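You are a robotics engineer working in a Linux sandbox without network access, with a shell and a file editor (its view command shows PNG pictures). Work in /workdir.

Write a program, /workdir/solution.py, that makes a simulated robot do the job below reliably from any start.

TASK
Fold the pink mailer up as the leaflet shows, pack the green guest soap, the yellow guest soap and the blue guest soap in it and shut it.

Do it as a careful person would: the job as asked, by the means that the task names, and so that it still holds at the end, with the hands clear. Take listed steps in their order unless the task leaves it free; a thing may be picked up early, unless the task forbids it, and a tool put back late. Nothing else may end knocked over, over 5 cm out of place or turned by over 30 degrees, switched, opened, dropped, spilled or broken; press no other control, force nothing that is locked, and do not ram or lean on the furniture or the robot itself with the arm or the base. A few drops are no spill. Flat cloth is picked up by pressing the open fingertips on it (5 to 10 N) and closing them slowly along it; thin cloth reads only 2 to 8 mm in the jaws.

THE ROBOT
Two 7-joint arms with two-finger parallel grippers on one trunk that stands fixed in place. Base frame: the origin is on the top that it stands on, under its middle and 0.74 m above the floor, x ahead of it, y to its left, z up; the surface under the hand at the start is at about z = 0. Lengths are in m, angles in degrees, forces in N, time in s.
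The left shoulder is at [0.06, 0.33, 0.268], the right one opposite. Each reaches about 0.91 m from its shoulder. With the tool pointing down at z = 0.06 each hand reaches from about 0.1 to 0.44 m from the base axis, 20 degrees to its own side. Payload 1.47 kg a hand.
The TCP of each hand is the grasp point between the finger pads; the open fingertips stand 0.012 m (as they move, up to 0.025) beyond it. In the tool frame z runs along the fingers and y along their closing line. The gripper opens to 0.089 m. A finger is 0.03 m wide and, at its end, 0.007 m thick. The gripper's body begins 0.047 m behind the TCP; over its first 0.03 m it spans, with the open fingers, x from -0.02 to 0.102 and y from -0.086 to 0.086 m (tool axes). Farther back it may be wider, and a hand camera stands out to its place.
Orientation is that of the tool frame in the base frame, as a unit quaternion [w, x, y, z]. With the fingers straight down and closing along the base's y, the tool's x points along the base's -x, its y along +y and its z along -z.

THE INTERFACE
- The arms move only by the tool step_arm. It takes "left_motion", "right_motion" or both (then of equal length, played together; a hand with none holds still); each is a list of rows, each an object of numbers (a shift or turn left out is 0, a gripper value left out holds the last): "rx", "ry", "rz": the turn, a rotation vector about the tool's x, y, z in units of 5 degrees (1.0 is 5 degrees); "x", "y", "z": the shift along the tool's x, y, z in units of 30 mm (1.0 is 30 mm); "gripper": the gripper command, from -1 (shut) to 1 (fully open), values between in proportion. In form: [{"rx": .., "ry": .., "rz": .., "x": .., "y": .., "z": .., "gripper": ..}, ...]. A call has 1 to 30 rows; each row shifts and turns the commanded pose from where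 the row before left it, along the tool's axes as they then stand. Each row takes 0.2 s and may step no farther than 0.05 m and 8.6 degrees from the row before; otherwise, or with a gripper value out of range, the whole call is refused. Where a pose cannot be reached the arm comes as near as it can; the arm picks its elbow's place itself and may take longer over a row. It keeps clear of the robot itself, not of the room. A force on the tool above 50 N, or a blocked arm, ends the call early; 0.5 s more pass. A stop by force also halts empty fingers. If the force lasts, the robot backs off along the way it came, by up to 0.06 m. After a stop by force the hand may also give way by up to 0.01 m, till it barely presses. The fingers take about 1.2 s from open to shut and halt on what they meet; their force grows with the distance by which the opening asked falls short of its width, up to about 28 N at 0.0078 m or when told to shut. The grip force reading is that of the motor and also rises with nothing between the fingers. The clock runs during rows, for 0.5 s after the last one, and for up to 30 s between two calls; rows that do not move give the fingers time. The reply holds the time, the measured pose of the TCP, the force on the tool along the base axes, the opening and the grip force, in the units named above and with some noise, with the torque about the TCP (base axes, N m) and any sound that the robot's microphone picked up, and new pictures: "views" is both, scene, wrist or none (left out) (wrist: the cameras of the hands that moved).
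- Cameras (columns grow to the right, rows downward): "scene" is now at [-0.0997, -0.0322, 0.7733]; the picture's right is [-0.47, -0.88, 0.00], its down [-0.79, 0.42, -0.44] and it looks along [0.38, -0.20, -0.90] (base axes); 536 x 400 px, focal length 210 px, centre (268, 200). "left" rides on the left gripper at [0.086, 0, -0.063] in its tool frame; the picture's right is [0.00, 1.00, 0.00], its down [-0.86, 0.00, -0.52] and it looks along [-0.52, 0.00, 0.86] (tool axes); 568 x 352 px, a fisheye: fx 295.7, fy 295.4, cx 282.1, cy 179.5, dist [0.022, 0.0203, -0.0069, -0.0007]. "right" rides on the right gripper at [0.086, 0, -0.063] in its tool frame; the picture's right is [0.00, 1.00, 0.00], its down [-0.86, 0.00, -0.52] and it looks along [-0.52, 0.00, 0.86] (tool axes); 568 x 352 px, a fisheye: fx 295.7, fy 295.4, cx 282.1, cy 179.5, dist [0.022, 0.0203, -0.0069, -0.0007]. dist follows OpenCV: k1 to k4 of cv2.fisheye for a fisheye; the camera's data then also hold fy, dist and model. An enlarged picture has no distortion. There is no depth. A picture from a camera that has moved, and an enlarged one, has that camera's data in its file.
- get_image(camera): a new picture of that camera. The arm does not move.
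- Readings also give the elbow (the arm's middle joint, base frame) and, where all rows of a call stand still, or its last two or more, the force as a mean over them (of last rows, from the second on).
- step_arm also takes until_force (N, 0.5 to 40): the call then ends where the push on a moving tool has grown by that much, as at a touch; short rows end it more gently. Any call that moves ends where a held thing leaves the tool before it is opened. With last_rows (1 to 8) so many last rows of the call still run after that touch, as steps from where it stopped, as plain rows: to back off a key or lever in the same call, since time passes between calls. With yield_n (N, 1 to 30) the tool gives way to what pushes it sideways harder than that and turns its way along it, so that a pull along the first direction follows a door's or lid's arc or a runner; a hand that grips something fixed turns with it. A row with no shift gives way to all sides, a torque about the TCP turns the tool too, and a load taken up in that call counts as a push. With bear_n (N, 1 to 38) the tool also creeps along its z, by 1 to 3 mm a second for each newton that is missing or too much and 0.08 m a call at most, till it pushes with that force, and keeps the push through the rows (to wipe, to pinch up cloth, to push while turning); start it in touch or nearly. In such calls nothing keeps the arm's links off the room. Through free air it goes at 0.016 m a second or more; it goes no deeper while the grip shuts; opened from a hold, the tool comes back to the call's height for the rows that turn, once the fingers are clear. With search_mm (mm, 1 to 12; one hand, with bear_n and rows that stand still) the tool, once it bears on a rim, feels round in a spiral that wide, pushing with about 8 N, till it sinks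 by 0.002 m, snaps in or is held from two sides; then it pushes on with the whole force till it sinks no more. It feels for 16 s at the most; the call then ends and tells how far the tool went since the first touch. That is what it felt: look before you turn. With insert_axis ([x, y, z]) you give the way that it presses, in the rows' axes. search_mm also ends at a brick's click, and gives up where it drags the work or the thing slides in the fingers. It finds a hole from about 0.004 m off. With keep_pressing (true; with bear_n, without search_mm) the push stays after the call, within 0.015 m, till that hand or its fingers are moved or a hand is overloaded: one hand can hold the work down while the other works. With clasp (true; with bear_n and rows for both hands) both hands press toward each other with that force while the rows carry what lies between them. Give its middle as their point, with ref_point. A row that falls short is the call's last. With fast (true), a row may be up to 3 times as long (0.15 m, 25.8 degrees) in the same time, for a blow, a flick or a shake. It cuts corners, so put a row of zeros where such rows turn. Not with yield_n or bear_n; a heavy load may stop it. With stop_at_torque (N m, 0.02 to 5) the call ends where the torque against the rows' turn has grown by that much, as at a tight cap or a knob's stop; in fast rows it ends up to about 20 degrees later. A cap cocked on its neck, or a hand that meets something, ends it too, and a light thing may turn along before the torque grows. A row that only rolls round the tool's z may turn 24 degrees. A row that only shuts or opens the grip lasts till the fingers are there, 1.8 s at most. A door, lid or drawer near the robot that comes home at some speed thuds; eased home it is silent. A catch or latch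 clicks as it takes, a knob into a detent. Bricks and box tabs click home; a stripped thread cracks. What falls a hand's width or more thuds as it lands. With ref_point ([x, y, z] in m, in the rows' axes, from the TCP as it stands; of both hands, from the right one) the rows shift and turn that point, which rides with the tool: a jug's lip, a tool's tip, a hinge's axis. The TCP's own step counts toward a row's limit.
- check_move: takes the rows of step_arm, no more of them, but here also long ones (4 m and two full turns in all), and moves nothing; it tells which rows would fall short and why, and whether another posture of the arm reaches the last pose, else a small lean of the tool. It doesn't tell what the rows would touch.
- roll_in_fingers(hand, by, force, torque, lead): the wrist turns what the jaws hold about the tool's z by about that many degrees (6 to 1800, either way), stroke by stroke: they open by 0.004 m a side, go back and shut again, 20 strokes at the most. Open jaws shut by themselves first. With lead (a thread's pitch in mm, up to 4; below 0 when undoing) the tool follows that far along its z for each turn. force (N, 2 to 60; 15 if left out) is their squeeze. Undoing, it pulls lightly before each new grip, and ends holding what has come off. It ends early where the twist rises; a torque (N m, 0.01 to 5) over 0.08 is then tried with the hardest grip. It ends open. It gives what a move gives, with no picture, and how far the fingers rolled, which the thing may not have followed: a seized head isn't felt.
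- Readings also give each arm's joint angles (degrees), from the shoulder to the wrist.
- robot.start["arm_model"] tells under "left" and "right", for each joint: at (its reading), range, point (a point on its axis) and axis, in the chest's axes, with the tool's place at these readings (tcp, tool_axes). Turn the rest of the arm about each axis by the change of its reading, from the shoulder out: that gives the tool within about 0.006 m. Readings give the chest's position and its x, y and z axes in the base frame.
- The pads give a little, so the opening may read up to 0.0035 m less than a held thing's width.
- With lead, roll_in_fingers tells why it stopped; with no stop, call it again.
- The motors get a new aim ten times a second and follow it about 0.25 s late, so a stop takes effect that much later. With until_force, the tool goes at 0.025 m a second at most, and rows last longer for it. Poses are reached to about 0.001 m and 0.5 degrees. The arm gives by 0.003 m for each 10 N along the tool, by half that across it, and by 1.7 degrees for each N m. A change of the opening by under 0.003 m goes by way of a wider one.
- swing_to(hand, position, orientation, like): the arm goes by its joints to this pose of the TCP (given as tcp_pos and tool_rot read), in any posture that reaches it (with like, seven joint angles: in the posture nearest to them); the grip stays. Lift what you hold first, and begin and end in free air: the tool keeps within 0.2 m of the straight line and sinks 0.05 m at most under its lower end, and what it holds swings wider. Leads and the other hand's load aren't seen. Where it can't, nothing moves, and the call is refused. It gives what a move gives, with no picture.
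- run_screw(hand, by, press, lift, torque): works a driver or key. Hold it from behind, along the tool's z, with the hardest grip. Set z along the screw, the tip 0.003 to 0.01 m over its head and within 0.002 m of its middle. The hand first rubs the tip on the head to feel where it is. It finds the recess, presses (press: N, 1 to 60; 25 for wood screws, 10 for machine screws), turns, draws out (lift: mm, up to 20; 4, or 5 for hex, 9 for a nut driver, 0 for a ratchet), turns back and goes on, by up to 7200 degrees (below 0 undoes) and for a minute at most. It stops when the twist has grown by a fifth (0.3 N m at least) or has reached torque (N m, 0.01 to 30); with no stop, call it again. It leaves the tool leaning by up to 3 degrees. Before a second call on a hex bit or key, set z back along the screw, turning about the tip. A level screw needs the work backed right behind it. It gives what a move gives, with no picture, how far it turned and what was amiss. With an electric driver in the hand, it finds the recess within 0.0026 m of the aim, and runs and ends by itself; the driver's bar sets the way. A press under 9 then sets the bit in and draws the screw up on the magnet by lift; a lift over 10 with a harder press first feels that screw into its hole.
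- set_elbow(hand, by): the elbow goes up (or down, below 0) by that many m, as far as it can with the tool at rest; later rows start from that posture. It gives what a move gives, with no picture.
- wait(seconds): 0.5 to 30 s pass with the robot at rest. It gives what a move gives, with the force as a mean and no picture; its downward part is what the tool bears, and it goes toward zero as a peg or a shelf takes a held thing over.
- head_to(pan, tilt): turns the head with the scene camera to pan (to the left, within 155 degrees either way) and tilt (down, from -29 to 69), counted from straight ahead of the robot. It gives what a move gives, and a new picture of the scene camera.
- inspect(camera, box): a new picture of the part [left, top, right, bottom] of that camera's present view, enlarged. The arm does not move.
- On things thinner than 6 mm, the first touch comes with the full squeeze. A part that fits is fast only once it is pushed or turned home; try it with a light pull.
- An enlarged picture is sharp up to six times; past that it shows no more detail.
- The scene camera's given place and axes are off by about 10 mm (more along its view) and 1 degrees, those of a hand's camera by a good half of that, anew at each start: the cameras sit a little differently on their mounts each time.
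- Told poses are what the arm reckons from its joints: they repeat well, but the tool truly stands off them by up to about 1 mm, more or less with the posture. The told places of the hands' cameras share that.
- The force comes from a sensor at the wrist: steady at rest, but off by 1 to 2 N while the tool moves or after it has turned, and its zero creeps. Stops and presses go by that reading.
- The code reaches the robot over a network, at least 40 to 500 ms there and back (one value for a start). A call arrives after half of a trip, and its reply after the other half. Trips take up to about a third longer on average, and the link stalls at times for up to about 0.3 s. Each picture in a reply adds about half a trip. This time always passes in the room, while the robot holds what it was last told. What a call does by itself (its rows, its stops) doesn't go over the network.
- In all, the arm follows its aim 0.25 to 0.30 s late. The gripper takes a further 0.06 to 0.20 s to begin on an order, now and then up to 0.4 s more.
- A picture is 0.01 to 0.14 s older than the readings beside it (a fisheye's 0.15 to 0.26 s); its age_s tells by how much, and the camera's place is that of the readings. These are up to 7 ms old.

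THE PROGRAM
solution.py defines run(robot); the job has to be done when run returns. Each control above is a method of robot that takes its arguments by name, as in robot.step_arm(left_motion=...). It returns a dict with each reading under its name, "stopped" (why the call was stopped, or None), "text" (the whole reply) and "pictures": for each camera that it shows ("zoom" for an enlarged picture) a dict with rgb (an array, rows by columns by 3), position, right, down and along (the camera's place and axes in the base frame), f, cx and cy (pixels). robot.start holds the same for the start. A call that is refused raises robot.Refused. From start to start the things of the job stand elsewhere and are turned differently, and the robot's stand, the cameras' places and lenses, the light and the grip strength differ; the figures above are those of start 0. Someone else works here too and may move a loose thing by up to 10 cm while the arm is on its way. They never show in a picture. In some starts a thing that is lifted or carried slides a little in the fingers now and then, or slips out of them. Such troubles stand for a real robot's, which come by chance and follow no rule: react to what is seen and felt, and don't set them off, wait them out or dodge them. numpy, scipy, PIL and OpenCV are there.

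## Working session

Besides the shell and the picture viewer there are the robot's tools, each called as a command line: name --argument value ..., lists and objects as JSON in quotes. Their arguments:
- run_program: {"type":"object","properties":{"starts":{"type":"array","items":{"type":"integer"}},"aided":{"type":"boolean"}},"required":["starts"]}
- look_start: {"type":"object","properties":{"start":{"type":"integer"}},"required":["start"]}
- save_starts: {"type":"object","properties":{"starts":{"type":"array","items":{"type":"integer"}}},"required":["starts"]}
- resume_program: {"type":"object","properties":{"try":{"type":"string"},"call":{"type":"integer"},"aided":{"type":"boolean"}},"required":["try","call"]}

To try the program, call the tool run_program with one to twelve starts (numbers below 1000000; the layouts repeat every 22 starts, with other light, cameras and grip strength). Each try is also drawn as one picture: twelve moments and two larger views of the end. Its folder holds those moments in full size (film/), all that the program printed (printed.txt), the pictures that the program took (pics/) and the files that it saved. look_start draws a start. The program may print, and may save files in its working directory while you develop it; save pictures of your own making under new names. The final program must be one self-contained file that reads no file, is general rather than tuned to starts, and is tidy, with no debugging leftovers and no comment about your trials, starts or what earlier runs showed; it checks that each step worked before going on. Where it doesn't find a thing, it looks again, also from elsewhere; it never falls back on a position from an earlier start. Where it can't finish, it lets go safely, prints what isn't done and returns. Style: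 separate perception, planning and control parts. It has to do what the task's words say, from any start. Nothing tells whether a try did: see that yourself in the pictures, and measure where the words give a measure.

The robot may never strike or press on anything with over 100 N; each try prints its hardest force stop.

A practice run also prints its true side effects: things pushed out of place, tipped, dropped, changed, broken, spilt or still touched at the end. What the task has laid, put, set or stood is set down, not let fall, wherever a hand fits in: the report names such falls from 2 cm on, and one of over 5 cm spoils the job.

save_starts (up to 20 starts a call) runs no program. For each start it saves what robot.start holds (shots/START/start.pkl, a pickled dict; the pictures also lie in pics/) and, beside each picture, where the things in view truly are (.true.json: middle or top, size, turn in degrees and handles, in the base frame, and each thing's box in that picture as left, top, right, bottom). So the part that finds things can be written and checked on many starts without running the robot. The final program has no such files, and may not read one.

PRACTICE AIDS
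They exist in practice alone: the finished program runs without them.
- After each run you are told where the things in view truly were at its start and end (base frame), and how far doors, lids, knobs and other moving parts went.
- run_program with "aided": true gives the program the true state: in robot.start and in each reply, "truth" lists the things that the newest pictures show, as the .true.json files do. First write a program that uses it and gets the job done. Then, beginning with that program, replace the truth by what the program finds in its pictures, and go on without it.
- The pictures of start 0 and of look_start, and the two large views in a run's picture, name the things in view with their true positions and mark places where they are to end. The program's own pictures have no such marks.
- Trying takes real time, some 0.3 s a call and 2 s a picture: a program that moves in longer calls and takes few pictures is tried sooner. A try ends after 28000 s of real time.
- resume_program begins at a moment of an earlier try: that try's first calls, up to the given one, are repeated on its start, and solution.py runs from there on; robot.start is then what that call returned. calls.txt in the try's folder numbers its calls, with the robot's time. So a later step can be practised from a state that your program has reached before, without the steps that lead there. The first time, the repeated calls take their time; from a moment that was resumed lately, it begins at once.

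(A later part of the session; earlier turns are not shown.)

run_program --starts '[90,91,92,93,94,95,96,97,98,99,104,105]'

```text
start 90: the program ran to its end; ended at 2068 s after 868 calls; force stops 1, the hardest at 50 N; side effects: none; picture: runs/127_start90/film.png
truly, at the start (base frame, m): pink mailer middle [0.126, -0.131, 0.002], turned -96.0 degrees; green guest soap middle [0.252, 0.125, 0.01], turned -144.0 degrees; pink mailer inside top [0.13, -0.131, 0.003], turned -96.0 degrees; yellow guest soap middle [0.136, 0.158, 0.01], turned -82.0 degrees; blue guest soap middle [0.264, -0.462, 0.01], turned 91.0 degrees; mailer leaflet middle [0.496, -0.241, 0.133], turned -100.0 degrees; pink mailer left lid wing middle [0.292, -0.037, 0.002], turned to 0.0 degrees (shut 90.0, open 0.0); pink mailer tuck flap middle [0.352, -0.155, 0.002], turned to -0.0 degrees (shut 90.0, open 0.0); coffee soap bar middle [0.378, 0.23, 0.029], turned -92.0 degrees; pink mailer lid middle [0.279, -0.147, 0.002], turned to -0.0 degrees (shut 90.0, open 0.0); pink mailer left back ear middle [0.215, -0.017, 0.002], turned to 0.0 degrees (shut 90.0, open 0.0); pink mailer back wall middle [0.203, -0.139, 0.002], turned to -0.0 degrees (shut 90.0, open 0.0); pink mailer right lid wing middle [0.268, -0.258, 0.002], turned to 0.0 degrees (shut 90.0, open 0.0); pink mailer left wall top middle [0.142, 0.028, 0.002], turned to -0.0 degrees (shut 90.0, open 0.0); pink mailer left inner wall middle [0.145, 0.057, 0.002], turned to 0.0 degrees (shut 90.0, open 0.0); pink mailer left outer wall middle [0.139, -0.002, 0.002], turned to -0.0 degrees (shut 90.0, open 0.0)
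truly, at the end (base frame, m): pink mailer middle [0.289, -0.15, 0.002], turned -91.0 degrees; pink mailer right wall top middle [0.288, -0.25, 0.055], turned to 84.4 degrees (shut 90.0, open 0.0); pink mailer lid middle [0.291, -0.15, 0.053], turned to 92.0 degrees (shut 90.0, open 0.0); pink mailer right lid wing middle [0.29, -0.24, 0.034], turned to 94.9 degrees (shut 90.0, open 0.0); pink mailer right inner wall middle [0.288, -0.246, 0.03], turned to 94.7 degrees (shut 90.0, open 0.0); pink mailer right outer wall middle [0.288, -0.253, 0.028], turned to 89.5 degrees (shut 90.0, open 0.0); mailer leaflet middle [0.496, -0.241, 0.133], turned -100.0 degrees; coffee soap bar middle [0.378, 0.23, 0.029], turned -92.0 degrees; pink mailer back wall middle [0.341, -0.151, 0.028], turned to 90.2 degrees (shut 90.0, open 0.0); pink mailer tuck flap middle [0.241, -0.149, 0.028], turned to 87.3 degrees (shut 90.0, open 0.0); pink mailer front wall middle [0.237, -0.149, 0.028], turned to 87.5 degrees (shut 90.0, open 0.0); pink mailer left wall top middle [0.291, -0.05, 0.055], turned to 87.1 degrees (shut 90.0, open 0.0); pink mailer left lid wing middle [0.292, -0.06, 0.034], turned to 95.5 degrees (shut 90.0, open 0.0); pink mailer left inner wall middle [0.291, -0.054, 0.029], turned to 92.1 degrees (shut 90.0, open 0.0); pink mailer left outer wall middle [0.291, -0.046, 0.028], turned to 89.5 degrees (shut 90.0, open 0.0); pink mailer left front ear middle [0.26, -0.05, 0.028], turned to 89.7 degrees (shut 90.0, open 0.0)
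truly, parts that move: pink mailer left lid wing turns from 90 (shut) to 0 (open) degrees: 0 at the start, 0 to 164.5 on the way, 95.5 at the end; pink mailer tuck flap turns from 90 (shut) to 0 (open) degrees: -0 at the start, -0.2 to 115.9 on the way, 87.3 at the end; pink mailer lid turns from 90 (shut) to 0 (open) degrees: -0 at the start, -0 to 92.5 on the way, 92 at the end; pink mailer left back ear turns from 90 (shut) to 0 (open) degrees: 0 at the start, -23.2 to 165.3 on the way, 89.4 at the end; pink mailer back wall turns from 90 (shut) to 0 (open) degrees: -0 at the start, -0 to 145.9 on the way, 90.2 at the end; pink mailer right lid wing turns from 90 (shut) to 0 (open) degrees: 0 at the start, 0 to 162.6 on the way, 94.9 at the end; pink mailer left wall top turns from 90 (shut) to 0 (open) degrees: -0 at the start, -0.3 to 92.4 on the way, 87.1 at the end; pink mailer left inner wall turns from 90 (shut) to 0 (open) degrees: 0 at the start, 0 to 106.7 on the way, 92.1 at the end
press lid: stopped in row 7 (right hand): the force on the tool passed its limit at 50 N (the readings are from after the stop); the commanded pose is now the measured one
The mailer is folded, packed and shut.

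start 91: the program ran to its end; ended at 2262 s after 961 calls; force stops 0; side effects: none; picture: runs/127_start91/film.png
truly, at the start (base frame, m): pink mailer middle [0.146, 0.171, 0.002], turned 92.0 degrees; green guest soap middle [0.164, -0.28, 0.01], turned -13.0 degrees; pink mailer inside top [0.142, 0.171, 0.003], turned 92.0 degrees; yellow guest soap middle [0.148, -0.144, 0.01], turned 175.0 degrees; blue guest soap middle [0.097, 0.501, 0.01], turned -23.0 degrees; pink mailer left front ear middle [0.228, 0.052, 0.002], turned to -0.0 degrees (shut 90.0, open 0.0); pink mailer front wall middle [0.224, 0.174, 0.002], turned to 0.0 degrees (shut 90.0, open 0.0); pink mailer left outer wall middle [0.151, 0.041, 0.002], turned to -0.0 degrees (shut 90.0, open 0.0); pink mailer left wall top middle [0.153, 0.011, 0.002], turned to -0.0 degrees (shut 90.0, open 0.0); pink mailer left inner wall middle [0.154, -0.018, 0.002], turned to 0.0 degrees (shut 90.0, open 0.0); pink mailer right front ear middle [0.217, 0.296, 0.002], turned to -0.0 degrees (shut 90.0, open 0.0); pink mailer right inner wall middle [0.138, 0.359, 0.002], turned to 0.0 degrees (shut 90.0, open 0.0); pink mailer left back ear middle [0.074, 0.045, 0.002], turned to 0.0 degrees (shut 90.0, open 0.0); pink mailer right wall top middle [0.139, 0.33, 0.002], turned to 0.0 degrees (shut 90.0, open 0.0)
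truly, at the end (base frame, m): pink mailer middle [0.271, 0.146, 0.002], turned -89.0 degrees; pink mailer left wall top middle [0.27, 0.247, 0.055], turned to 84.7 degrees (shut 90.0, open 0.0); pink mailer lid middle [0.271, 0.146, 0.053], turned to 90.0 degrees (shut 90.0, open 0.0); pink mailer left lid wing middle [0.27, 0.238, 0.034], turned to 91.2 degrees (shut 90.0, open 0.0); pink mailer left inner wall middle [0.27, 0.243, 0.029], turned to 94.5 degrees (shut 90.0, open 0.0); pink mailer left outer wall middle [0.27, 0.25, 0.028], turned to 89.5 degrees (shut 90.0, open 0.0); pink mailer back wall middle [0.322, 0.147, 0.028], turned to 91.4 degrees (shut 90.0, open 0.0); pink mailer tuck flap middle [0.222, 0.146, 0.029], turned to 89.5 degrees (shut 90.0, open 0.0); pink mailer front wall middle [0.219, 0.146, 0.028], turned to 88.9 degrees (shut 90.0, open 0.0); pink mailer right wall top middle [0.272, 0.046, 0.055], turned to 87.0 degrees (shut 90.0, open 0.0); pink mailer right lid wing middle [0.272, 0.056, 0.034], turned to 95.4 degrees (shut 90.0, open 0.0); pink mailer right inner wall middle [0.272, 0.05, 0.029], turned to 92.2 degrees (shut 90.0, open 0.0); pink mailer right outer wall middle [0.272, 0.043, 0.028], turned to 89.5 degrees (shut 90.0, open 0.0); pink mailer right front ear middle [0.242, 0.046, 0.027], turned to 89.8 degrees (shut 90.0, open 0.0)
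truly, parts that move: pink mailer left front ear turns from 90 (shut) to 0 (open) degrees: -0 at the start, -27.9 to 171 on the way, 90 at the end; pink mailer front wall turns from 90 (shut) to 0 (open) degrees: 0 at the start, 0 to 146.3 on the way, 88.9 at the end; pink mailer left outer wall turns from 90 (shut) to 0 (open) degrees: -0 at the start, -0 to 90.1 on the way, 89.5 at the end; pink mailer left wall top turns from 90 (shut) to 0 (open) degrees: -0 at the start, -0 to 91.2 on the way, 84.7 at the end; pink mailer left inner wall turns from 90 (shut) to 0 (open) degrees: 0 at the start, 0 to 109.6 on the way, 94.5 at the end; pink mailer right front ear turns from 90 (shut) to 0 (open) degrees: -0 at the start, -27.9 to 169.9 on the way, 89.8 at the end; pink mailer right inner wall turns from 90 (shut) to 0 (open) degrees: 0 at the start, 0 to 108.4 on the way, 92.2 at the end; pink mailer left back ear turns from 90 (shut) to 0 (open) degrees: 0 at the start, -24.9 to 169.7 on the way, 89.9 at the end
The mailer is folded, packed and shut.

start 92: the program ran to its end; ended at 2321 s after 845 calls; force stops 0; side effects: none; picture: runs/127_start92/film.png
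truly, at the start (base frame, m): pink mailer middle [0.107, 0.146, 0.002], turned -87.0 degrees; green guest soap middle [0.26, 0.403, 0.01], turned -145.0 degrees; pink mailer inside top [0.111, 0.146, 0.003], turned -87.0 degrees; yellow guest soap middle [0.159, 0.479, 0.01], turned 163.0 degrees; blue guest soap middle [0.11, -0.174, 0.01], turned -45.0 degrees; mailer leaflet middle [0.484, 0.214, 0.133], turned -82.0 degrees; pink mailer tuck flap middle [0.334, 0.159, 0.002], turned to -0.0 degrees (shut 90.0, open 0.0); pink mailer right lid wing middle [0.268, 0.044, 0.002], turned to 0.0 degrees (shut 90.0, open 0.0); pink mailer lid middle [0.261, 0.155, 0.002], turned to -0.0 degrees (shut 90.0, open 0.0); pink mailer right back ear middle [0.19, 0.028, 0.002], turned to 0.0 degrees (shut 90.0, open 0.0); pink mailer back wall middle [0.185, 0.151, 0.002], turned to -0.0 degrees (shut 90.0, open 0.0); pink mailer left lid wing middle [0.255, 0.266, 0.002], turned to 0.0 degrees (shut 90.0, open 0.0)
truly, at the end (base frame, m): pink mailer middle [0.285, 0.147, 0.002], turned -89.0 degrees; pink mailer left wall top middle [0.283, 0.248, 0.055], turned to 84.8 degrees (shut 90.0, open 0.0); pink mailer lid middle [0.285, 0.147, 0.054], turned to 89.2 degrees (shut 90.0, open 0.0); pink mailer left lid wing middle [0.283, 0.237, 0.035], turned to 95.7 degrees (shut 90.0, open 0.0); mailer leaflet middle [0.484, 0.214, 0.133], turned -82.0 degrees; pink mailer left inner wall middle [0.283, 0.244, 0.029], turned to 94.4 degrees (shut 90.0, open 0.0); pink mailer left outer wall middle [0.283, 0.251, 0.028], turned to 89.5 degrees (shut 90.0, open 0.0); pink mailer back wall middle [0.336, 0.148, 0.028], turned to 91.4 degrees (shut 90.0, open 0.0); pink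 mailer tuck flap middle [0.236, 0.146, 0.03], turned to 90.3 degrees (shut 90.0, open 0.0); pink mailer front wall middle [0.233, 0.146, 0.028], turned to 88.9 degrees (shut 90.0, open 0.0); pink mailer right wall top middle [0.287, 0.047, 0.055], turned to 86.4 degrees (shut 90.0, open 0.0); pink mailer right lid wing middle [0.287, 0.056, 0.035], turned to 92.9 degrees (shut 90.0, open 0.0); pink mailer right inner wall middle [0.287, 0.051, 0.029], turned to 92.8 degrees (shut 90.0, open 0.0); pink mailer right outer wall middle [0.287, 0.044, 0.028], turned to 89.5 degrees (shut 90.0, open 0.0); pink mailer right front ear middle [0.258, 0.047, 0.027], turned to 89.8 degrees (shut 90.0, open 0.0); coffee soap bar middle [0.378, 0.53, 0.029], turned -92.0 degrees
truly, parts that move: pink mailer tuck flap turns from 90 (shut) to 0 (open) degrees: -0 at the start, -0.2 to 116.5 on the way, 90.3 at the end; pink mailer right lid wing turns from 90 (shut) to 0 (open) degrees: 0 at the start, 0 to 162.8 on the way, 92.9 at the end; pink mailer lid turns from 90 (shut) to 0 (open) degrees: -0 at the start, -0 to 89.4 on the way, 89.2 at the end; pink mailer right back ear turns from 90 (shut) to 0 (open) degrees: 0 at the start, -21.2 to 166.2 on the way, 89.4 at the end; pink mailer back wall turns from 90 (shut) to 0 (open) degrees: -0 at the start, -0 to 145.2 on the way, 91.4 at the end; pink mailer left lid wing turns from 90 (shut) to 0 (open) degrees: 0 at the start, 0 to 162.8 on the way, 95.7 at the end; pink mailer left back ear turns from 90 (shut) to 0 (open) degrees: 0 at the start, -21.2 to 171.8 on the way, 89.9 at the end; pink mailer left wall top turns from 90 (shut) to 0 (open) degrees: -0 at the start, -0 to 97.6 on the way, 84.8 at the end
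The mailer is folded, packed and shut.

start 93: the program ran to its end; ended at 1509 s after 644 calls; force stops 0; side effects: none; picture: runs/127_start93/film.png
truly, at the start (base frame, m): pink mailer middle [0.141, -0.133, 0.002], turned 71.0 degrees; green guest soap middle [0.072, -0.49, 0.01], turned -75.0 degrees; pink mailer inside top [0.137, -0.131, 0.003], turned 71.0 degrees; yellow guest soap middle [0.227, -0.483, 0.01], turned -163.0 degrees; blue guest soap middle [0.11, 0.125, 0.01], turned -66.0 degrees; pink mailer right front ear middle [0.252, -0.041, 0.002], turned to -0.0 degrees (shut 90.0, open 0.0); pink mailer right inner wall middle [0.201, 0.046, 0.002], turned to -0.0 degrees (shut 90.0, open 0.0); pink mailer right wall top middle [0.192, 0.019, 0.002], turned to -0.0 degrees (shut 90.0, open 0.0); pink mailer right outer wall middle [0.182, -0.01, 0.002], turned to -0.0 degrees (shut 90.0, open 0.0); pink mailer front wall middle [0.215, -0.158, 0.002], turned to 0.0 degrees (shut 90.0, open 0.0); coffee soap bar middle [-0.128, -0.58, 0.029], turned 88.0 degrees; pink mailer right back ear middle [0.107, 0.007, 0.002], turned to 0.0 degrees (shut 90.0, open 0.0); pink mailer left front ear middle [0.175, -0.273, 0.002], turned to -0.0 degrees (shut 90.0, open 0.0); pink mailer back wall middle [0.067, -0.108, 0.002], turned to -0.0 degrees (shut 90.0, open 0.0)
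truly, at the end (base frame, m): pink mailer middle [0.242, -0.101, 0.002], turned -91.0 degrees; green guest soap middle [0.072, -0.49, 0.01], turned -75.0 degrees; pink mailer inside top [0.246, -0.101, 0.003], turned -91.0 degrees; yellow guest soap middle [0.227, -0.483, 0.01], turned -163.0 degrees; blue guest soap middle [0.237, 0.361, 0.01], turned 10.0 degrees; pink mailer tuck flap middle [0.293, -0.102, 0.177], turned to 0.2 degrees (shut 90.0, open 0.0); pink mailer right lid wing middle [0.293, -0.213, 0.105], turned to 0.0 degrees (shut 90.0, open 0.0); pink mailer lid middle [0.296, -0.102, 0.104], turned to 7.1 degrees (shut 90.0, open 0.0); pink mailer right back ear middle [0.297, -0.224, 0.026], turned to -9.6 degrees (shut 90.0, open 0.0); pink mailer left lid wing middle [0.298, 0.009, 0.105], turned to 0.1 degrees (shut 90.0, open 0.0); pink mailer right front ear middle [0.179, -0.221, 0.025], turned to -10.6 degrees (shut 90.0, open 0.0); pink mailer back wall middle [0.296, -0.102, 0.028], turned to 85.3 degrees (shut 90.0, open 0.0); pink mailer right outer wall middle [0.239, -0.231, 0.002], turned to 0.0 degrees (shut 90.0, open 0.0); pink mailer right wall top middle [0.238, -0.261, 0.002], turned to 0.2 degrees (shut 90.0, open 0.0); pink mailer right inner wall middle [0.238, -0.29, 0.002], turned to -0.0 degrees (shut 90.0, open 0.0); pink mailer front wall middle [0.186, -0.1, 0.027], turned to 79.2 degrees (shut 90.0, open 0.0)
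truly, parts that move: pink mailer right front ear turns from 90 (shut) to 0 (open) degrees: -0 at the start, -24.1 to 3.4 on the way, -10.6 at the end; pink mailer right inner wall turns from 90 (shut) to 0 (open) degrees: -0 at the start, -0 to -0 on the way, -0 at the end; pink mailer right wall top turns from 90 (shut) to 0 (open) degrees: -0 at the start, -0 to 0.2 on the way, 0.2 at the end; pink mailer right outer wall turns from 90 (shut) to 0 (open) degrees: -0 at the start, -0 to 0.3 on the way, 0 at the end; pink mailer front wall turns from 90 (shut) to 0 (open) degrees: 0 at the start, 0 to 144.8 on the way, 79.2 at the end; pink mailer right back ear turns from 90 (shut) to 0 (open) degrees: 0 at the start, -22.2 to 0.1 on the way, -9.6 at the end; pink mailer left front ear turns from 90 (shut) to 0 (open) degrees: -0 at the start, -24.1 to 172 on the way, 100.9 at the end; pink mailer back wall turns from 90 (shut) to 0 (open) degrees: -0 at the start, -0 to 145.6 on the way, 85.3 at the end
clasp: there is no room to slide the blank
clasp: there is no room to slide the blank
clasp: there is no room to slide the blank
clasp: there is no room to slide the blank
clasp: there is no room to slide the blank
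clasp: there is no room to slide the blank
Not done, nor anything after it: lifting the left side.

start 94: the program ran to its end; ended at 2049 s after 888 calls; force stops 0; side effects: none; picture: runs/127_start94/film.png
truly, at the start (base frame, m): pink mailer middle [0.114, 0.103, 0.002], turned -91.0 degrees; green guest soap middle [0.22, 0.372, 0.01], turned -147.0 degrees; pink mailer inside top [0.118, 0.103, 0.003], turned -91.0 degrees; yellow guest soap middle [0.107, 0.474, 0.01], turned -109.0 degrees; blue guest soap middle [0.333, -0.16, 0.01], turned 132.0 degrees; mailer leaflet middle [0.476, 0.197, 0.133], turned -96.0 degrees; pink mailer tuck flap middle [0.341, 0.1, 0.002], turned to -0.0 degrees (shut 90.0, open 0.0); pink mailer lid middle [0.268, 0.101, 0.002], turned to -0.0 degrees (shut 90.0, open 0.0); pink mailer right lid wing middle [0.267, -0.01, 0.002], turned to 0.0 degrees (shut 90.0, open 0.0); pink mailer left lid wing middle [0.271, 0.212, 0.002], turned to 0.0 degrees (shut 90.0, open 0.0); pink mailer back wall middle [0.192, 0.102, 0.002], turned to -0.0 degrees (shut 90.0, open 0.0); pink mailer right back ear middle [0.188, -0.02, 0.002], turned to 0.0 degrees (shut 90.0, open 0.0); pink mailer left back ear middle [0.192, 0.224, 0.002], turned to 0.0 degrees (shut 90.0, open 0.0); pink mailer right outer wall middle [0.112, -0.027, 0.002], turned to -0.0 degrees (shut 90.0, open 0.0); pink mailer right wall top middle [0.111, -0.057, 0.002], turned to 0.0 degrees (shut 90.0, open 0.0); pink mailer right inner wall middle [0.111, -0.086, 0.002], turned to 0.0 degrees (shut 90.0, open 0.0)
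truly, at the end (base frame, m): pink mailer middle [0.287, 0.147, 0.002], turned -89.0 degrees; pink mailer left wall top middle [0.286, 0.247, 0.055], turned to 85.6 degrees (shut 90.0, open 0.0); pink mailer lid middle [0.287, 0.147, 0.054], turned to 89.6 degrees (shut 90.0, open 0.0); pink mailer left lid wing middle [0.286, 0.238, 0.035], turned to 94.1 degrees (shut 90.0, open 0.0); mailer leaflet middle [0.476, 0.197, 0.133], turned -96.0 degrees; pink mailer left inner wall middle [0.286, 0.243, 0.029], turned to 93.6 degrees (shut 90.0, open 0.0); pink mailer left outer wall middle [0.286, 0.251, 0.028], turned to 89.5 degrees (shut 90.0, open 0.0); pink mailer left front ear middle [0.256, 0.247, 0.027], turned to 89.4 degrees (shut 90.0, open 0.0); pink mailer back wall middle [0.338, 0.148, 0.028], turned to 91.4 degrees (shut 90.0, open 0.0); pink mailer tuck flap middle [0.238, 0.146, 0.03], turned to 89.8 degrees (shut 90.0, open 0.0); pink mailer front wall middle [0.235, 0.146, 0.028], turned to 87.9 degrees (shut 90.0, open 0.0); pink mailer right wall top middle [0.288, 0.047, 0.055], turned to 86.7 degrees (shut 90.0, open 0.0); pink mailer right lid wing middle [0.288, 0.056, 0.035], turned to 93.1 degrees (shut 90.0, open 0.0); pink mailer right inner wall middle [0.288, 0.051, 0.029], turned to 92.5 degrees (shut 90.0, open 0.0); pink mailer right outer wall middle [0.288, 0.043, 0.028], turned to 89.5 degrees (shut 90.0, open 0.0); pink mailer right front ear middle [0.258, 0.047, 0.027], turned to 89.8 degrees (shut 90.0, open 0.0)
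truly, parts that move: pink mailer tuck flap turns from 90 (shut) to 0 (open) degrees: -0 at the start, -0.3 to 115.3 on the way, 89.8 at the end; pink mailer lid turns from 90 (shut) to 0 (open) degrees: -0 at the start, -0 to 89.8 on the way, 89.6 at the end; pink mailer right lid wing turns from 90 (shut) to 0 (open) degrees: 0 at the start, 0 to 164.4 on the way, 93.1 at the end; pink mailer left lid wing turns from 90 (shut) to 0 (open) degrees: 0 at the start, 0 to 161.3 on the way, 94.1 at the end; pink mailer back wall turns from 90 (shut) to 0 (open) degrees: -0 at the start, -0 to 146.5 on the way, 91.4 at the end; pink mailer right back ear turns from 90 (shut) to 0 (open) degrees: 0 at the start, -24.8 to 162.8 on the way, 89.4 at the end; pink mailer left back ear turns from 90 (shut) to 0 (open) degrees: 0 at the start, -24.8 to 167.3 on the way, 89.8 at the end; pink mailer right outer wall turns from 90 (shut) to 0 (open) degrees: -0 at the start, -0.1 to 90.8 on the way, 89.5 at the end
pack one: stopped in row 3 (left hand): the held thing left the tool; the commanded pose is now the measured one
The mailer is folded, packed and shut.

start 95: the program ran to its end; ended at 1130 s after 427 calls; force stops 0; side effects: none; picture: runs/127_start95/film.png
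truly, at the start (base frame, m): pink mailer middle [0.164, -0.118, 0.002], turned 110.0 degrees; green guest soap middle [0.057, -0.512, 0.01], turned 124.0 degrees; pink mailer inside top [0.16, -0.12, 0.003], turned 110.0 degrees; yellow guest soap middle [0.176, -0.514, 0.01], turned -63.0 degrees; blue guest soap middle [0.002, 0.12, 0.01], turned -82.0 degrees; coffee soap bar middle [-0.078, -0.53, 0.029], turned 88.0 degrees; pink mailer front wall middle [0.237, -0.092, 0.002], turned to 0.0 degrees (shut 90.0, open 0.0); pink mailer left front ear middle [0.278, -0.207, 0.002], turned to -0.0 degrees (shut 90.0, open 0.0); pink mailer right front ear middle [0.194, 0.023, 0.002], turned to -0.0 degrees (shut 90.0, open 0.0)
truly, at the end (base frame, m): pink mailer middle [0.271, -0.085, 0.002], turned -90.0 degrees; green guest soap middle [0.057, -0.512, 0.01], turned 124.0 degrees; pink mailer inside top [0.275, -0.085, 0.003], turned -90.0 degrees; yellow guest soap middle [0.176, -0.514, 0.01], turned -63.0 degrees; blue guest soap middle [0.237, 0.345, 0.01], turned 5.0 degrees; pink mailer tuck flap middle [0.314, -0.085, 0.177], turned to 0.3 degrees (shut 90.0, open 0.0); pink mailer right lid wing middle [0.321, -0.196, 0.105], turned to 0.0 degrees (shut 90.0, open 0.0); pink mailer lid middle [0.321, -0.085, 0.104], turned to 7.5 degrees (shut 90.0, open 0.0); pink mailer right back ear middle [0.328, -0.206, 0.026], turned to -10.8 degrees (shut 90.0, open 0.0); pink mailer left lid wing middle [0.32, 0.027, 0.105], turned to 0.0 degrees (shut 90.0, open 0.0); pink mailer right front ear middle [0.213, -0.206, 0.026], turned to -12.0 degrees (shut 90.0, open 0.0); pink mailer right wall top middle [0.271, -0.244, 0.002], turned to -0.0 degrees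 (shut 90.0, open 0.0); pink mailer right inner wall middle [0.271, -0.273, 0.002], turned to -0.0 degrees (shut 90.0, open 0.0); pink mailer right outer wall middle [0.271, -0.215, 0.002], turned to 0.1 degrees (shut 90.0, open 0.0); pink mailer back wall middle [0.324, -0.085, 0.028], turned to 87.3 degrees (shut 90.0, open 0.0); pink mailer front wall middle [0.218, -0.085, 0.028], turned to 86.6 degrees (shut 90.0, open 0.0)
truly, parts that move: pink mailer front wall turns from 90 (shut) to 0 (open) degrees: 0 at the start, 0 to 145.6 on the way, 86.6 at the end; pink mailer left front ear turns from 90 (shut) to 0 (open) degrees: -0 at the start, -26.2 to 3.2 on the way, -12 at the end; pink mailer right front ear turns from 90 (shut) to 0 (open) degrees: -0 at the start, -26.2 to 1.9 on the way, -12 at the end; pink mailer left inner wall turns from 90 (shut) to 0 (open) degrees: 0 at the start, 0 to 0.4 on the way, 0.2 at the end; pink mailer left wall top turns from 90 (shut) to 0 (open) degrees: -0 at the start, -0.4 to -0 on the way, -0.2 at the end; pink mailer left outer wall turns from 90 (shut) to 0 (open) degrees: -0 at the start, -0 to 0.2 on the way, 0 at the end; pink mailer left back ear turns from 90 (shut) to 0 (open) degrees: 0 at the start, -23.8 to 0.1 on the way, -10.8 at the end; pink mailer left lid wing turns from 90 (shut) to 0 (open) degrees: 0 at the start, 0 to 0 on the way, 0 at the end
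Not done, nor anything after it: folding the back wall.

start 96: the program ran to its end; ended at 1984 s after 885 calls; force stops 0; side effects: none; picture: runs/127_start96/film.png
truly, at the start (base frame, m): pink mailer middle [0.124, 0.061, 0.002], turned -96.0 degrees; green guest soap middle [0.289, 0.354, 0.01], turned 83.0 degrees; pink mailer inside top [0.128, 0.06, 0.003], turned -96.0 degrees; yellow guest soap middle [0.207, 0.347, 0.01], turned 97.0 degrees; blue guest soap middle [0.171, -0.203, 0.01], turned -1.0 degrees; mailer leaflet middle [0.491, -0.082, 0.133], turned -93.0 degrees; pink mailer tuck flap middle [0.35, 0.036, 0.002], turned to -0.0 degrees (shut 90.0, open 0.0); coffee soap bar middle [0.378, 0.43, 0.029], turned -92.0 degrees; pink mailer left lid wing middle [0.291, 0.155, 0.002], turned to 0.0 degrees (shut 90.0, open 0.0); pink mailer lid middle [0.278, 0.044, 0.002], turned to -0.0 degrees (shut 90.0, open 0.0); pink mailer right lid wing middle [0.267, -0.066, 0.002], turned to 0.0 degrees (shut 90.0, open 0.0); pink mailer left back ear middle [0.214, 0.174, 0.002], turned to 0.0 degrees (shut 90.0, open 0.0); pink mailer back wall middle [0.202, 0.052, 0.002], turned to -0.0 degrees (shut 90.0, open 0.0); pink mailer right back ear middle [0.188, -0.069, 0.002], turned to 0.0 degrees (shut 90.0, open 0.0); pink mailer left outer wall middle [0.138, 0.19, 0.002], turned to -0.0 degrees (shut 90.0, open 0.0); pink mailer left wall top middle [0.142, 0.22, 0.002], turned to -0.0 degrees (shut 90.0, open 0.0)
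truly, at the end (base frame, m): pink mailer middle [0.285, 0.147, 0.002], turned -89.0 degrees; pink mailer left wall top middle [0.283, 0.247, 0.055], turned to 88.1 degrees (shut 90.0, open 0.0); pink mailer lid middle [0.285, 0.147, 0.053], turned to 90.1 degrees (shut 90.0, open 0.0); pink mailer left lid wing middle [0.283, 0.237, 0.034], turned to 94.8 degrees (shut 90.0, open 0.0); pink mailer left inner wall middle [0.283, 0.243, 0.029], turned to 91.1 degrees (shut 90.0, open 0.0); pink mailer left outer wall middle [0.283, 0.25, 0.028], turned to 89.5 degrees (shut 90.0, open 0.0); pink mailer back wall middle [0.336, 0.148, 0.028], turned to 91.4 degrees (shut 90.0, open 0.0); pink mailer tuck flap middle [0.236, 0.146, 0.029], turned to 89.4 degrees (shut 90.0, open 0.0); pink mailer front wall middle [0.233, 0.146, 0.028], turned to 88.6 degrees (shut 90.0, open 0.0); pink mailer right wall top middle [0.287, 0.047, 0.055], turned to 86.7 degrees (shut 90.0, open 0.0); mailer leaflet middle [0.491, -0.082, 0.133], turned -93.0 degrees; pink mailer right lid wing middle [0.287, 0.056, 0.034], turned to 93.4 degrees (shut 90.0, open 0.0); pink mailer right inner wall middle [0.287, 0.051, 0.029], turned to 92.5 degrees (shut 90.0, open 0.0); coffee soap bar middle [0.378, 0.43, 0.029], turned -92.0 degrees; pink mailer right outer wall middle [0.287, 0.043, 0.028], turned to 89.5 degrees (shut 90.0, open 0.0); pink mailer right front ear middle [0.257, 0.046, 0.027], turned to 89.8 degrees (shut 90.0, open 0.0)
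truly, parts that move: pink mailer tuck flap turns from 90 (shut) to 0 (open) degrees: -0 at the start, -0.2 to 115.6 on the way, 89.4 at the end; pink mailer left lid wing turns from 90 (shut) to 0 (open) degrees: 0 at the start, 0 to 162.7 on the way, 94.8 at the end; pink mailer lid turns from 90 (shut) to 0 (open) degrees: -0 at the start, -0 to 90.3 on the way, 90.1 at the end; pink mailer right lid wing turns from 90 (shut) to 0 (open) degrees: 0 at the start, 0 to 162.5 on the way, 93.4 at the end; pink mailer left back ear turns from 90 (shut) to 0 (open) degrees: 0 at the start, -26.8 to 167.8 on the way, 89.4 at the end; pink mailer back wall turns from 90 (shut) to 0 (open) degrees: -0 at the start, -0 to 147.2 on the way, 91.4 at the end; pink mailer right back ear turns from 90 (shut) to 0 (open) degrees: 0 at the start, -26.8 to 166.4 on the way, 89.4 at the end; pink mailer left outer wall turns from 90 (shut) to 0 (open) degrees: -0 at the start, -0 to 90.6 on the way, 89.5 at the end
The mailer is folded, packed and shut.

start 97: the program ran to its end; ended at 2187 s after 873 calls; force stops 4, the hardest at 50 N; side effects: none; picture: runs/127_start97/film.png
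truly, at the start (base frame, m): pink mailer middle [0.11, 0.151, 0.002], turned -95.0 degrees; green guest soap middle [0.214, 0.475, 0.01], turned -135.0 degrees; pink mailer inside top [0.114, 0.15, 0.003], turned -95.0 degrees; yellow guest soap middle [0.058, 0.537, 0.01], turned -12.0 degrees; blue guest soap middle [0.22, -0.076, 0.01], turned -143.0 degrees; mailer leaflet middle [0.456, 0.052, 0.133], turned -100.0 degrees; pink mailer tuck flap middle [0.336, 0.13, 0.002], turned to -0.0 degrees (shut 90.0, open 0.0); pink mailer right lid wing middle [0.254, 0.026, 0.002], turned to 0.0 degrees (shut 90.0, open 0.0); pink mailer lid middle [0.264, 0.136, 0.002], turned to -0.0 degrees (shut 90.0, open 0.0); pink mailer right back ear middle [0.175, 0.022, 0.002], turned to 0.0 degrees (shut 90.0, open 0.0); pink mailer back wall middle [0.188, 0.143, 0.002], turned to -0.0 degrees (shut 90.0, open 0.0); pink mailer left lid wing middle [0.275, 0.247, 0.002], turned to 0.0 degrees (shut 90.0, open 0.0); pink mailer right outer wall middle [0.098, 0.021, 0.002], turned to -0.0 degrees (shut 90.0, open 0.0); pink mailer right wall top middle [0.095, -0.008, 0.002], turned to 0.0 degrees (shut 90.0, open 0.0); pink mailer right inner wall middle [0.093, -0.037, 0.002], turned to 0.0 degrees (shut 90.0, open 0.0); pink mailer left back ear middle [0.198, 0.265, 0.002], turned to 0.0 degrees (shut 90.0, open 0.0)
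truly, at the end (base frame, m): pink mailer middle [0.287, 0.158, 0.002], turned -88.0 degrees; pink mailer left wall top middle [0.283, 0.258, 0.055], turned to 85.9 degrees (shut 90.0, open 0.0); pink mailer lid middle [0.289, 0.158, 0.052], turned to 92.9 degrees (shut 90.0, open 0.0); pink mailer left lid wing middle [0.286, 0.248, 0.033], turned to 95.4 degrees (shut 90.0, open 0.0); pink mailer left inner wall middle [0.283, 0.254, 0.029], turned to 93.3 degrees (shut 90.0, open 0.0); pink mailer left outer wall middle [0.283, 0.261, 0.028], turned to 89.5 degrees (shut 90.0, open 0.0); pink mailer back wall middle [0.339, 0.16, 0.028], turned to 89.7 degrees (shut 90.0, open 0.0); pink mailer front wall middle [0.235, 0.156, 0.028], turned to 88.8 degrees (shut 90.0, open 0.0); pink mailer tuck flap middle [0.239, 0.156, 0.027], turned to 86.3 degrees (shut 90.0, open 0.0); pink mailer right wall top middle [0.291, 0.057, 0.055], turned to 87.3 degrees (shut 90.0, open 0.0); mailer leaflet middle [0.456, 0.052, 0.133], turned -100.0 degrees; pink mailer right lid wing middle [0.293, 0.066, 0.033], turned to 91.8 degrees (shut 90.0, open 0.0); pink mailer right inner wall middle [0.291, 0.061, 0.029], turned to 91.9 degrees (shut 90.0, open 0.0); pink mailer right outer wall middle [0.291, 0.054, 0.028], turned to 89.5 degrees (shut 90.0, open 0.0); pink mailer right front ear middle [0.261, 0.057, 0.027], turned to 89.8 degrees (shut 90.0, open 0.0); coffee soap bar middle [0.378, 0.53, 0.029], turned -92.0 degrees
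truly, parts that move: pink mailer tuck flap turns from 90 (shut) to 0 (open) degrees: -0 at the start, -0.3 to 113.8 on the way, 86.3 at the end; pink mailer right lid wing turns from 90 (shut) to 0 (open) degrees: 0 at the start, 0 to 162.9 on the way, 91.8 at the end; pink mailer lid turns from 90 (shut) to 0 (open) degrees: -0 at the start, -0 to 93 on the way, 92.9 at the end; pink mailer right back ear turns from 90 (shut) to 0 (open) degrees: 0 at the start, -21.7 to 165.1 on the way, 89.4 at the end; pink mailer back wall turns from 90 (shut) to 0 (open) degrees: -0 at the start, -0 to 145.4 on the way, 89.7 at the end; pink mailer left lid wing turns from 90 (shut) to 0 (open) degrees: 0 at the start, 0 to 163.1 on the way, 95.4 at the end; pink mailer right outer wall turns from 90 (shut) to 0 (open) degrees: -0 at the start, -0 to 90.8 on the way, 89.5 at the end; pink mailer right wall top turns from 90 (shut) to 0 (open) degrees: 0 at the start, -0.3 to 91.3 on the way, 87.3 at the end
press lid: stopped in row 7 (left hand): the force on the tool passed its limit at 50 N (the readings are from after the stop); the commanded pose is now the measured one
press lid: stopped in row 7 (left hand): the force on the tool passed its limit at 50 N (the readings are from after the stop); the commanded pose is now the measured one
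press lid: stopped in row 7 (left hand): the force on the tool passed its limit at 50 N (the readings are from after the stop); the commanded pose is now the measured one
press lid: stopped in row 7 (left hand): the force on the tool passed its limit at 50 N (the readings are from after the stop); the commanded pose is now the measured one
Not done, nor anything after it: shutting the lid.

start 98: the program ran to its end; ended at 2290 s after 914 calls; force stops 0; side effects: none; picture: runs/127_start98/film.png
truly, at the start (base frame, m): pink mailer middle [0.134, -0.137, 0.002], turned -95.0 degrees; green guest soap middle [0.299, 0.117, 0.01], turned -168.0 degrees; pink mailer inside top [0.138, -0.137, 0.003], turned -95.0 degrees; yellow guest soap middle [0.096, 0.17, 0.01], turned -83.0 degrees; blue guest soap middle [0.257, -0.416, 0.01], turned -81.0 degrees; mailer leaflet middle [0.491, -0.228, 0.133], turned -89.0 degrees; pink mailer left lid wing middle [0.299, -0.04, 0.002], turned to 0.0 degrees (shut 90.0, open 0.0); pink mailer tuck flap middle [0.361, -0.156, 0.002], turned to -0.0 degrees (shut 90.0, open 0.0); pink mailer lid middle [0.288, -0.15, 0.002], turned to -0.0 degrees (shut 90.0, open 0.0); pink mailer left back ear middle [0.221, -0.022, 0.002], turned to 0.0 degrees (shut 90.0, open 0.0); pink mailer back wall middle [0.212, -0.144, 0.002], turned to -0.0 degrees (shut 90.0, open 0.0); coffee soap bar middle [0.378, 0.23, 0.029], turned -92.0 degrees; pink mailer left outer wall middle [0.146, -0.007, 0.002], turned to -0.0 degrees (shut 90.0, open 0.0); pink mailer left wall top middle [0.148, 0.022, 0.002], turned to -0.0 degrees (shut 90.0, open 0.0); pink mailer left inner wall middle [0.151, 0.051, 0.002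], turned to 0.0 degrees (shut 90.0, open 0.0); pink mailer right lid wing middle [0.279, -0.261, 0.002], turned to 0.0 degrees (shut 90.0, open 0.0)
truly, at the end (base frame, m): pink mailer middle [0.286, -0.146, 0.002], turned -90.0 degrees; pink mailer right wall top middle [0.286, -0.247, 0.055], turned to 86.0 degrees (shut 90.0, open 0.0); pink mailer lid middle [0.287, -0.146, 0.053], turned to 90.0 degrees (shut 90.0, open 0.0); pink mailer right lid wing middle [0.286, -0.237, 0.034], turned to 95.0 degrees (shut 90.0, open 0.0); pink mailer right inner wall middle [0.286, -0.243, 0.029], turned to 93.2 degrees (shut 90.0, open 0.0); pink mailer right outer wall middle [0.286, -0.25, 0.028], turned to 89.5 degrees (shut 90.0, open 0.0); mailer leaflet middle [0.491, -0.228, 0.133], turned -89.0 degrees; coffee soap bar middle [0.378, 0.23, 0.029], turned -92.0 degrees; pink mailer back wall middle [0.337, -0.147, 0.028], turned to 91.4 degrees (shut 90.0, open 0.0); pink mailer tuck flap middle [0.237, -0.146, 0.029], turned to 89.5 degrees (shut 90.0, open 0.0); pink mailer front wall middle [0.234, -0.146, 0.028], turned to 88.2 degrees (shut 90.0, open 0.0); pink mailer left wall top middle [0.286, -0.046, 0.055], turned to 86.6 degrees (shut 90.0, open 0.0); pink mailer left lid wing middle [0.286, -0.056, 0.034], turned to 94.3 degrees (shut 90.0, open 0.0); pink mailer left inner wall middle [0.286, -0.05, 0.029], turned to 92.6 degrees (shut 90.0, open 0.0); pink mailer left outer wall middle [0.286, -0.043, 0.028], turned to 89.5 degrees (shut 90.0, open 0.0); pink mailer left front ear middle [0.257, -0.046, 0.027], turned to 89.8 degrees (shut 90.0, open 0.0)
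truly, parts that move: pink mailer left lid wing turns from 90 (shut) to 0 (open) degrees: 0 at the start, 0 to 163 on the way, 94.3 at the end; pink mailer tuck flap turns from 90 (shut) to 0 (open) degrees: -0 at the start, -0.3 to 115.2 on the way, 89.5 at the end; pink mailer lid turns from 90 (shut) to 0 (open) degrees: -0 at the start, -0 to 90.1 on the way, 90 at the end; pink mailer left back ear turns from 90 (shut) to 0 (open) degrees: 0 at the start, -26.6 to 166.1 on the way, 89.4 at the end; pink mailer back wall turns from 90 (shut) to 0 (open) degrees: -0 at the start, -0 to 147.1 on the way, 91.4 at the end; pink mailer left outer wall turns from 90 (shut) to 0 (open) degrees: -0 at the start, -0 to 90.6 on the way, 89.5 at the end; pink mailer left wall top turns from 90 (shut) to 0 (open) degrees: -0 at the start, -0.3 to 93.2 on the way, 86.6 at the end; pink mailer left inner wall turns from 90 (shut) to 0 (open) degrees: 0 at the start, 0 to 107.9 on the way, 92.6 at the end
pack one: stopped in row 12 (left hand): the held thing left the tool; the commanded pose is now the measured one
pack one: stopped in row 7 (left hand): the held thing left the tool; the commanded pose is now the measured one
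The mailer is folded, packed and shut.

start 99: the program ran to its end; ended at 2138 s after 905 calls; force stops 2, the hardest at 50 N; side effects: none; picture: runs/127_start99/film.png
truly, at the start (base frame, m): pink mailer middle [0.153, -0.144, 0.002], turned -93.0 degrees; green guest soap middle [0.267, 0.063, 0.01], turned -88.0 degrees; pink mailer inside top [0.157, -0.144, 0.003], turned -93.0 degrees; yellow guest soap middle [0.094, 0.178, 0.01], turned 68.0 degrees; blue guest soap middle [0.196, -0.431, 0.01], turned -133.0 degrees; mailer leaflet middle [0.501, -0.133, 0.133], turned -91.0 degrees; pink mailer right lid wing middle [0.303, -0.263, 0.002], turned to 0.0 degrees (shut 90.0, open 0.0); pink mailer left lid wing middle [0.314, -0.041, 0.002], turned to 0.0 degrees (shut 90.0, open 0.0); pink mailer tuck flap middle [0.38, -0.155, 0.002], turned to -0.0 degrees (shut 90.0, open 0.0); pink mailer right back ear middle [0.224, -0.27, 0.002], turned to 0.0 degrees (shut 90.0, open 0.0); pink mailer lid middle [0.308, -0.152, 0.002], turned to -0.0 degrees (shut 90.0, open 0.0); pink mailer left back ear middle [0.236, -0.026, 0.002], turned to 0.0 degrees (shut 90.0, open 0.0); coffee soap bar middle [0.378, 0.23, 0.029], turned -92.0 degrees; pink mailer right inner wall middle [0.144, -0.332, 0.002], turned to 0.0 degrees (shut 90.0, open 0.0); pink mailer right wall top middle [0.145, -0.303, 0.002], turned to 0.0 degrees (shut 90.0, open 0.0); pink mailer back wall middle [0.231, -0.148, 0.002], turned to -0.0 degrees (shut 90.0, open 0.0)
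truly, at the end (base frame, m): pink mailer middle [0.29, -0.15, 0.002], turned -91.0 degrees; pink mailer right wall top middle [0.289, -0.25, 0.055], turned to 86.1 degrees (shut 90.0, open 0.0); pink mailer lid middle [0.291, -0.15, 0.053], turned to 91.6 degrees (shut 90.0, open 0.0); pink mailer right lid wing middle [0.29, -0.24, 0.033], turned to 94.9 degrees (shut 90.0, open 0.0); pink mailer right inner wall middle [0.289, -0.246, 0.029], turned to 93.1 degrees (shut 90.0, open 0.0); pink mailer right outer wall middle [0.289, -0.253, 0.028], turned to 89.5 degrees (shut 90.0, open 0.0); coffee soap bar middle [0.378, 0.23, 0.029], turned -92.0 degrees; pink mailer back wall middle [0.341, -0.15, 0.028], turned to 90.7 degrees (shut 90.0, open 0.0); pink mailer tuck flap middle [0.242, -0.149, 0.027], turned to 87.7 degrees (shut 90.0, open 0.0); pink mailer front wall middle [0.238, -0.149, 0.028], turned to 87.9 degrees (shut 90.0, open 0.0); mailer leaflet middle [0.501, -0.133, 0.133], turned -91.0 degrees; pink mailer left wall top middle [0.291, -0.05, 0.055], turned to 88.1 degrees (shut 90.0, open 0.0); pink mailer left lid wing middle [0.292, -0.059, 0.033], turned to 94.0 degrees (shut 90.0, open 0.0); pink mailer left inner wall middle [0.291, -0.053, 0.029], turned to 91.1 degrees (shut 90.0, open 0.0); pink mailer left outer wall middle [0.291, -0.046, 0.028], turned to 89.5 degrees (shut 90.0, open 0.0); pink mailer left front ear middle [0.261, -0.049, 0.027], turned to 89.7 degrees (shut 90.0, open 0.0)
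truly, parts that move: pink mailer right lid wing turns from 90 (shut) to 0 (open) degrees: 0 at the start, 0 to 162.5 on the way, 94.9 at the end; pink mailer left lid wing turns from 90 (shut) to 0 (open) degrees: 0 at the start, 0 to 161.3 on the way, 94 at the end; pink mailer tuck flap turns from 90 (shut) to 0 (open) degrees: -0 at the start, -0.1 to 114.9 on the way, 87.7 at the end; pink mailer right back ear turns from 90 (shut) to 0 (open) degrees: 0 at the start, -10.7 to 168.2 on the way, 89.4 at the end; pink mailer lid turns from 90 (shut) to 0 (open) degrees: -0 at the start, -0 to 92 on the way, 91.6 at the end; pink mailer left back ear turns from 90 (shut) to 0 (open) degrees: 0 at the start, -23.3 to 165.2 on the way, 89.4 at the end; pink mailer right inner wall turns from 90 (shut) to 0 (open) degrees: 0 at the start, 0 to 109.2 on the way, 93.1 at the end; pink mailer right wall top turns from 90 (shut) to 0 (open) degrees: 0 at the start, 0 to 95.2 on the way, 86.1 at the end
press lid: stopped in row 7 (right hand): the force on the tool passed its limit at 50 N (the readings are from after the stop); the commanded pose is now the measured one
press lid: stopped in row 6 (right hand): the force on the tool passed its limit at 50 N (the readings are from after the stop); the commanded pose is now the measured one
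The mailer is folded, packed and shut.

start 104: the program ran to its end; ended at 2214 s after 876 calls; force stops 0; side effects: none; picture: runs/127_start104/film.png
truly, at the start (base frame, m): pink mailer middle [0.143, -0.046, 0.002], turned -88.0 degrees; green guest soap middle [0.342, 0.171, 0.01], turned -135.0 degrees; pink mailer inside top [0.147, -0.045, 0.003], turned -88.0 degrees; yellow guest soap middle [0.183, 0.256, 0.01], turned 6.0 degrees; blue guest soap middle [0.217, -0.326, 0.01], turned 120.0 degrees; mailer leaflet middle [0.503, -0.093, 0.133], turned -93.0 degrees; pink mailer right lid wing middle [0.303, -0.15, 0.002], turned to 0.0 degrees (shut 90.0, open 0.0); coffee soap bar middle [0.378, 0.33, 0.029], turned -92.0 degrees; pink mailer tuck flap middle [0.371, -0.036, 0.002], turned to -0.0 degrees (shut 90.0, open 0.0); pink mailer right back ear middle [0.225, -0.164, 0.002], turned to 0.0 degrees (shut 90.0, open 0.0); pink mailer lid middle [0.298, -0.039, 0.002], turned to -0.0 degrees (shut 90.0, open 0.0); pink mailer left lid wing middle [0.294, 0.072, 0.002], turned to 0.0 degrees (shut 90.0, open 0.0); pink mailer back wall middle [0.222, -0.042, 0.002], turned to -0.0 degrees (shut 90.0, open 0.0); pink mailer left back ear middle [0.215, 0.08, 0.002], turned to 0.0 degrees (shut 90.0, open 0.0); pink mailer right wall top middle [0.15, -0.205, 0.002], turned to 0.0 degrees (shut 90.0, open 0.0); pink mailer right inner wall middle [0.152, -0.234, 0.002], turned to 0.0 degrees (shut 90.0, open 0.0)
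truly, at the end (base frame, m): pink mailer middle [0.289, -0.147, 0.002], turned -91.0 degrees; pink mailer right wall top middle [0.287, -0.248, 0.055], turned to 85.0 degrees (shut 90.0, open 0.0); pink mailer lid middle [0.289, -0.147, 0.054], turned to 89.7 degrees (shut 90.0, open 0.0); pink mailer right lid wing middle [0.287, -0.237, 0.035], turned to 96.8 degrees (shut 90.0, open 0.0); pink mailer right inner wall middle [0.287, -0.244, 0.029], turned to 94.2 degrees (shut 90.0, open 0.0); pink mailer right outer wall middle [0.287, -0.251, 0.028], turned to 89.5 degrees (shut 90.0, open 0.0); pink mailer back wall middle [0.339, -0.148, 0.028], turned to 91.4 degrees (shut 90.0, open 0.0); pink mailer tuck flap middle [0.24, -0.147, 0.029], turned to 89.8 degrees (shut 90.0, open 0.0); coffee soap bar middle [0.378, 0.33, 0.029], turned -92.0 degrees; pink mailer front wall middle [0.236, -0.147, 0.028], turned to 88.5 degrees (shut 90.0, open 0.0); pink mailer left wall top middle [0.29, -0.047, 0.055], turned to 87.2 degrees (shut 90.0, open 0.0); mailer leaflet middle [0.503, -0.093, 0.133], turned -93.0 degrees; pink mailer left lid wing middle [0.29, -0.057, 0.035], turned to 95.4 degrees (shut 90.0, open 0.0); pink mailer left inner wall middle [0.29, -0.051, 0.029], turned to 92.0 degrees (shut 90.0, open 0.0); pink mailer left outer wall middle [0.29, -0.044, 0.028], turned to 89.5 degrees (shut 90.0, open 0.0); pink mailer left front ear middle [0.26, -0.047, 0.027], turned to 89.9 degrees (shut 90.0, open 0.0)
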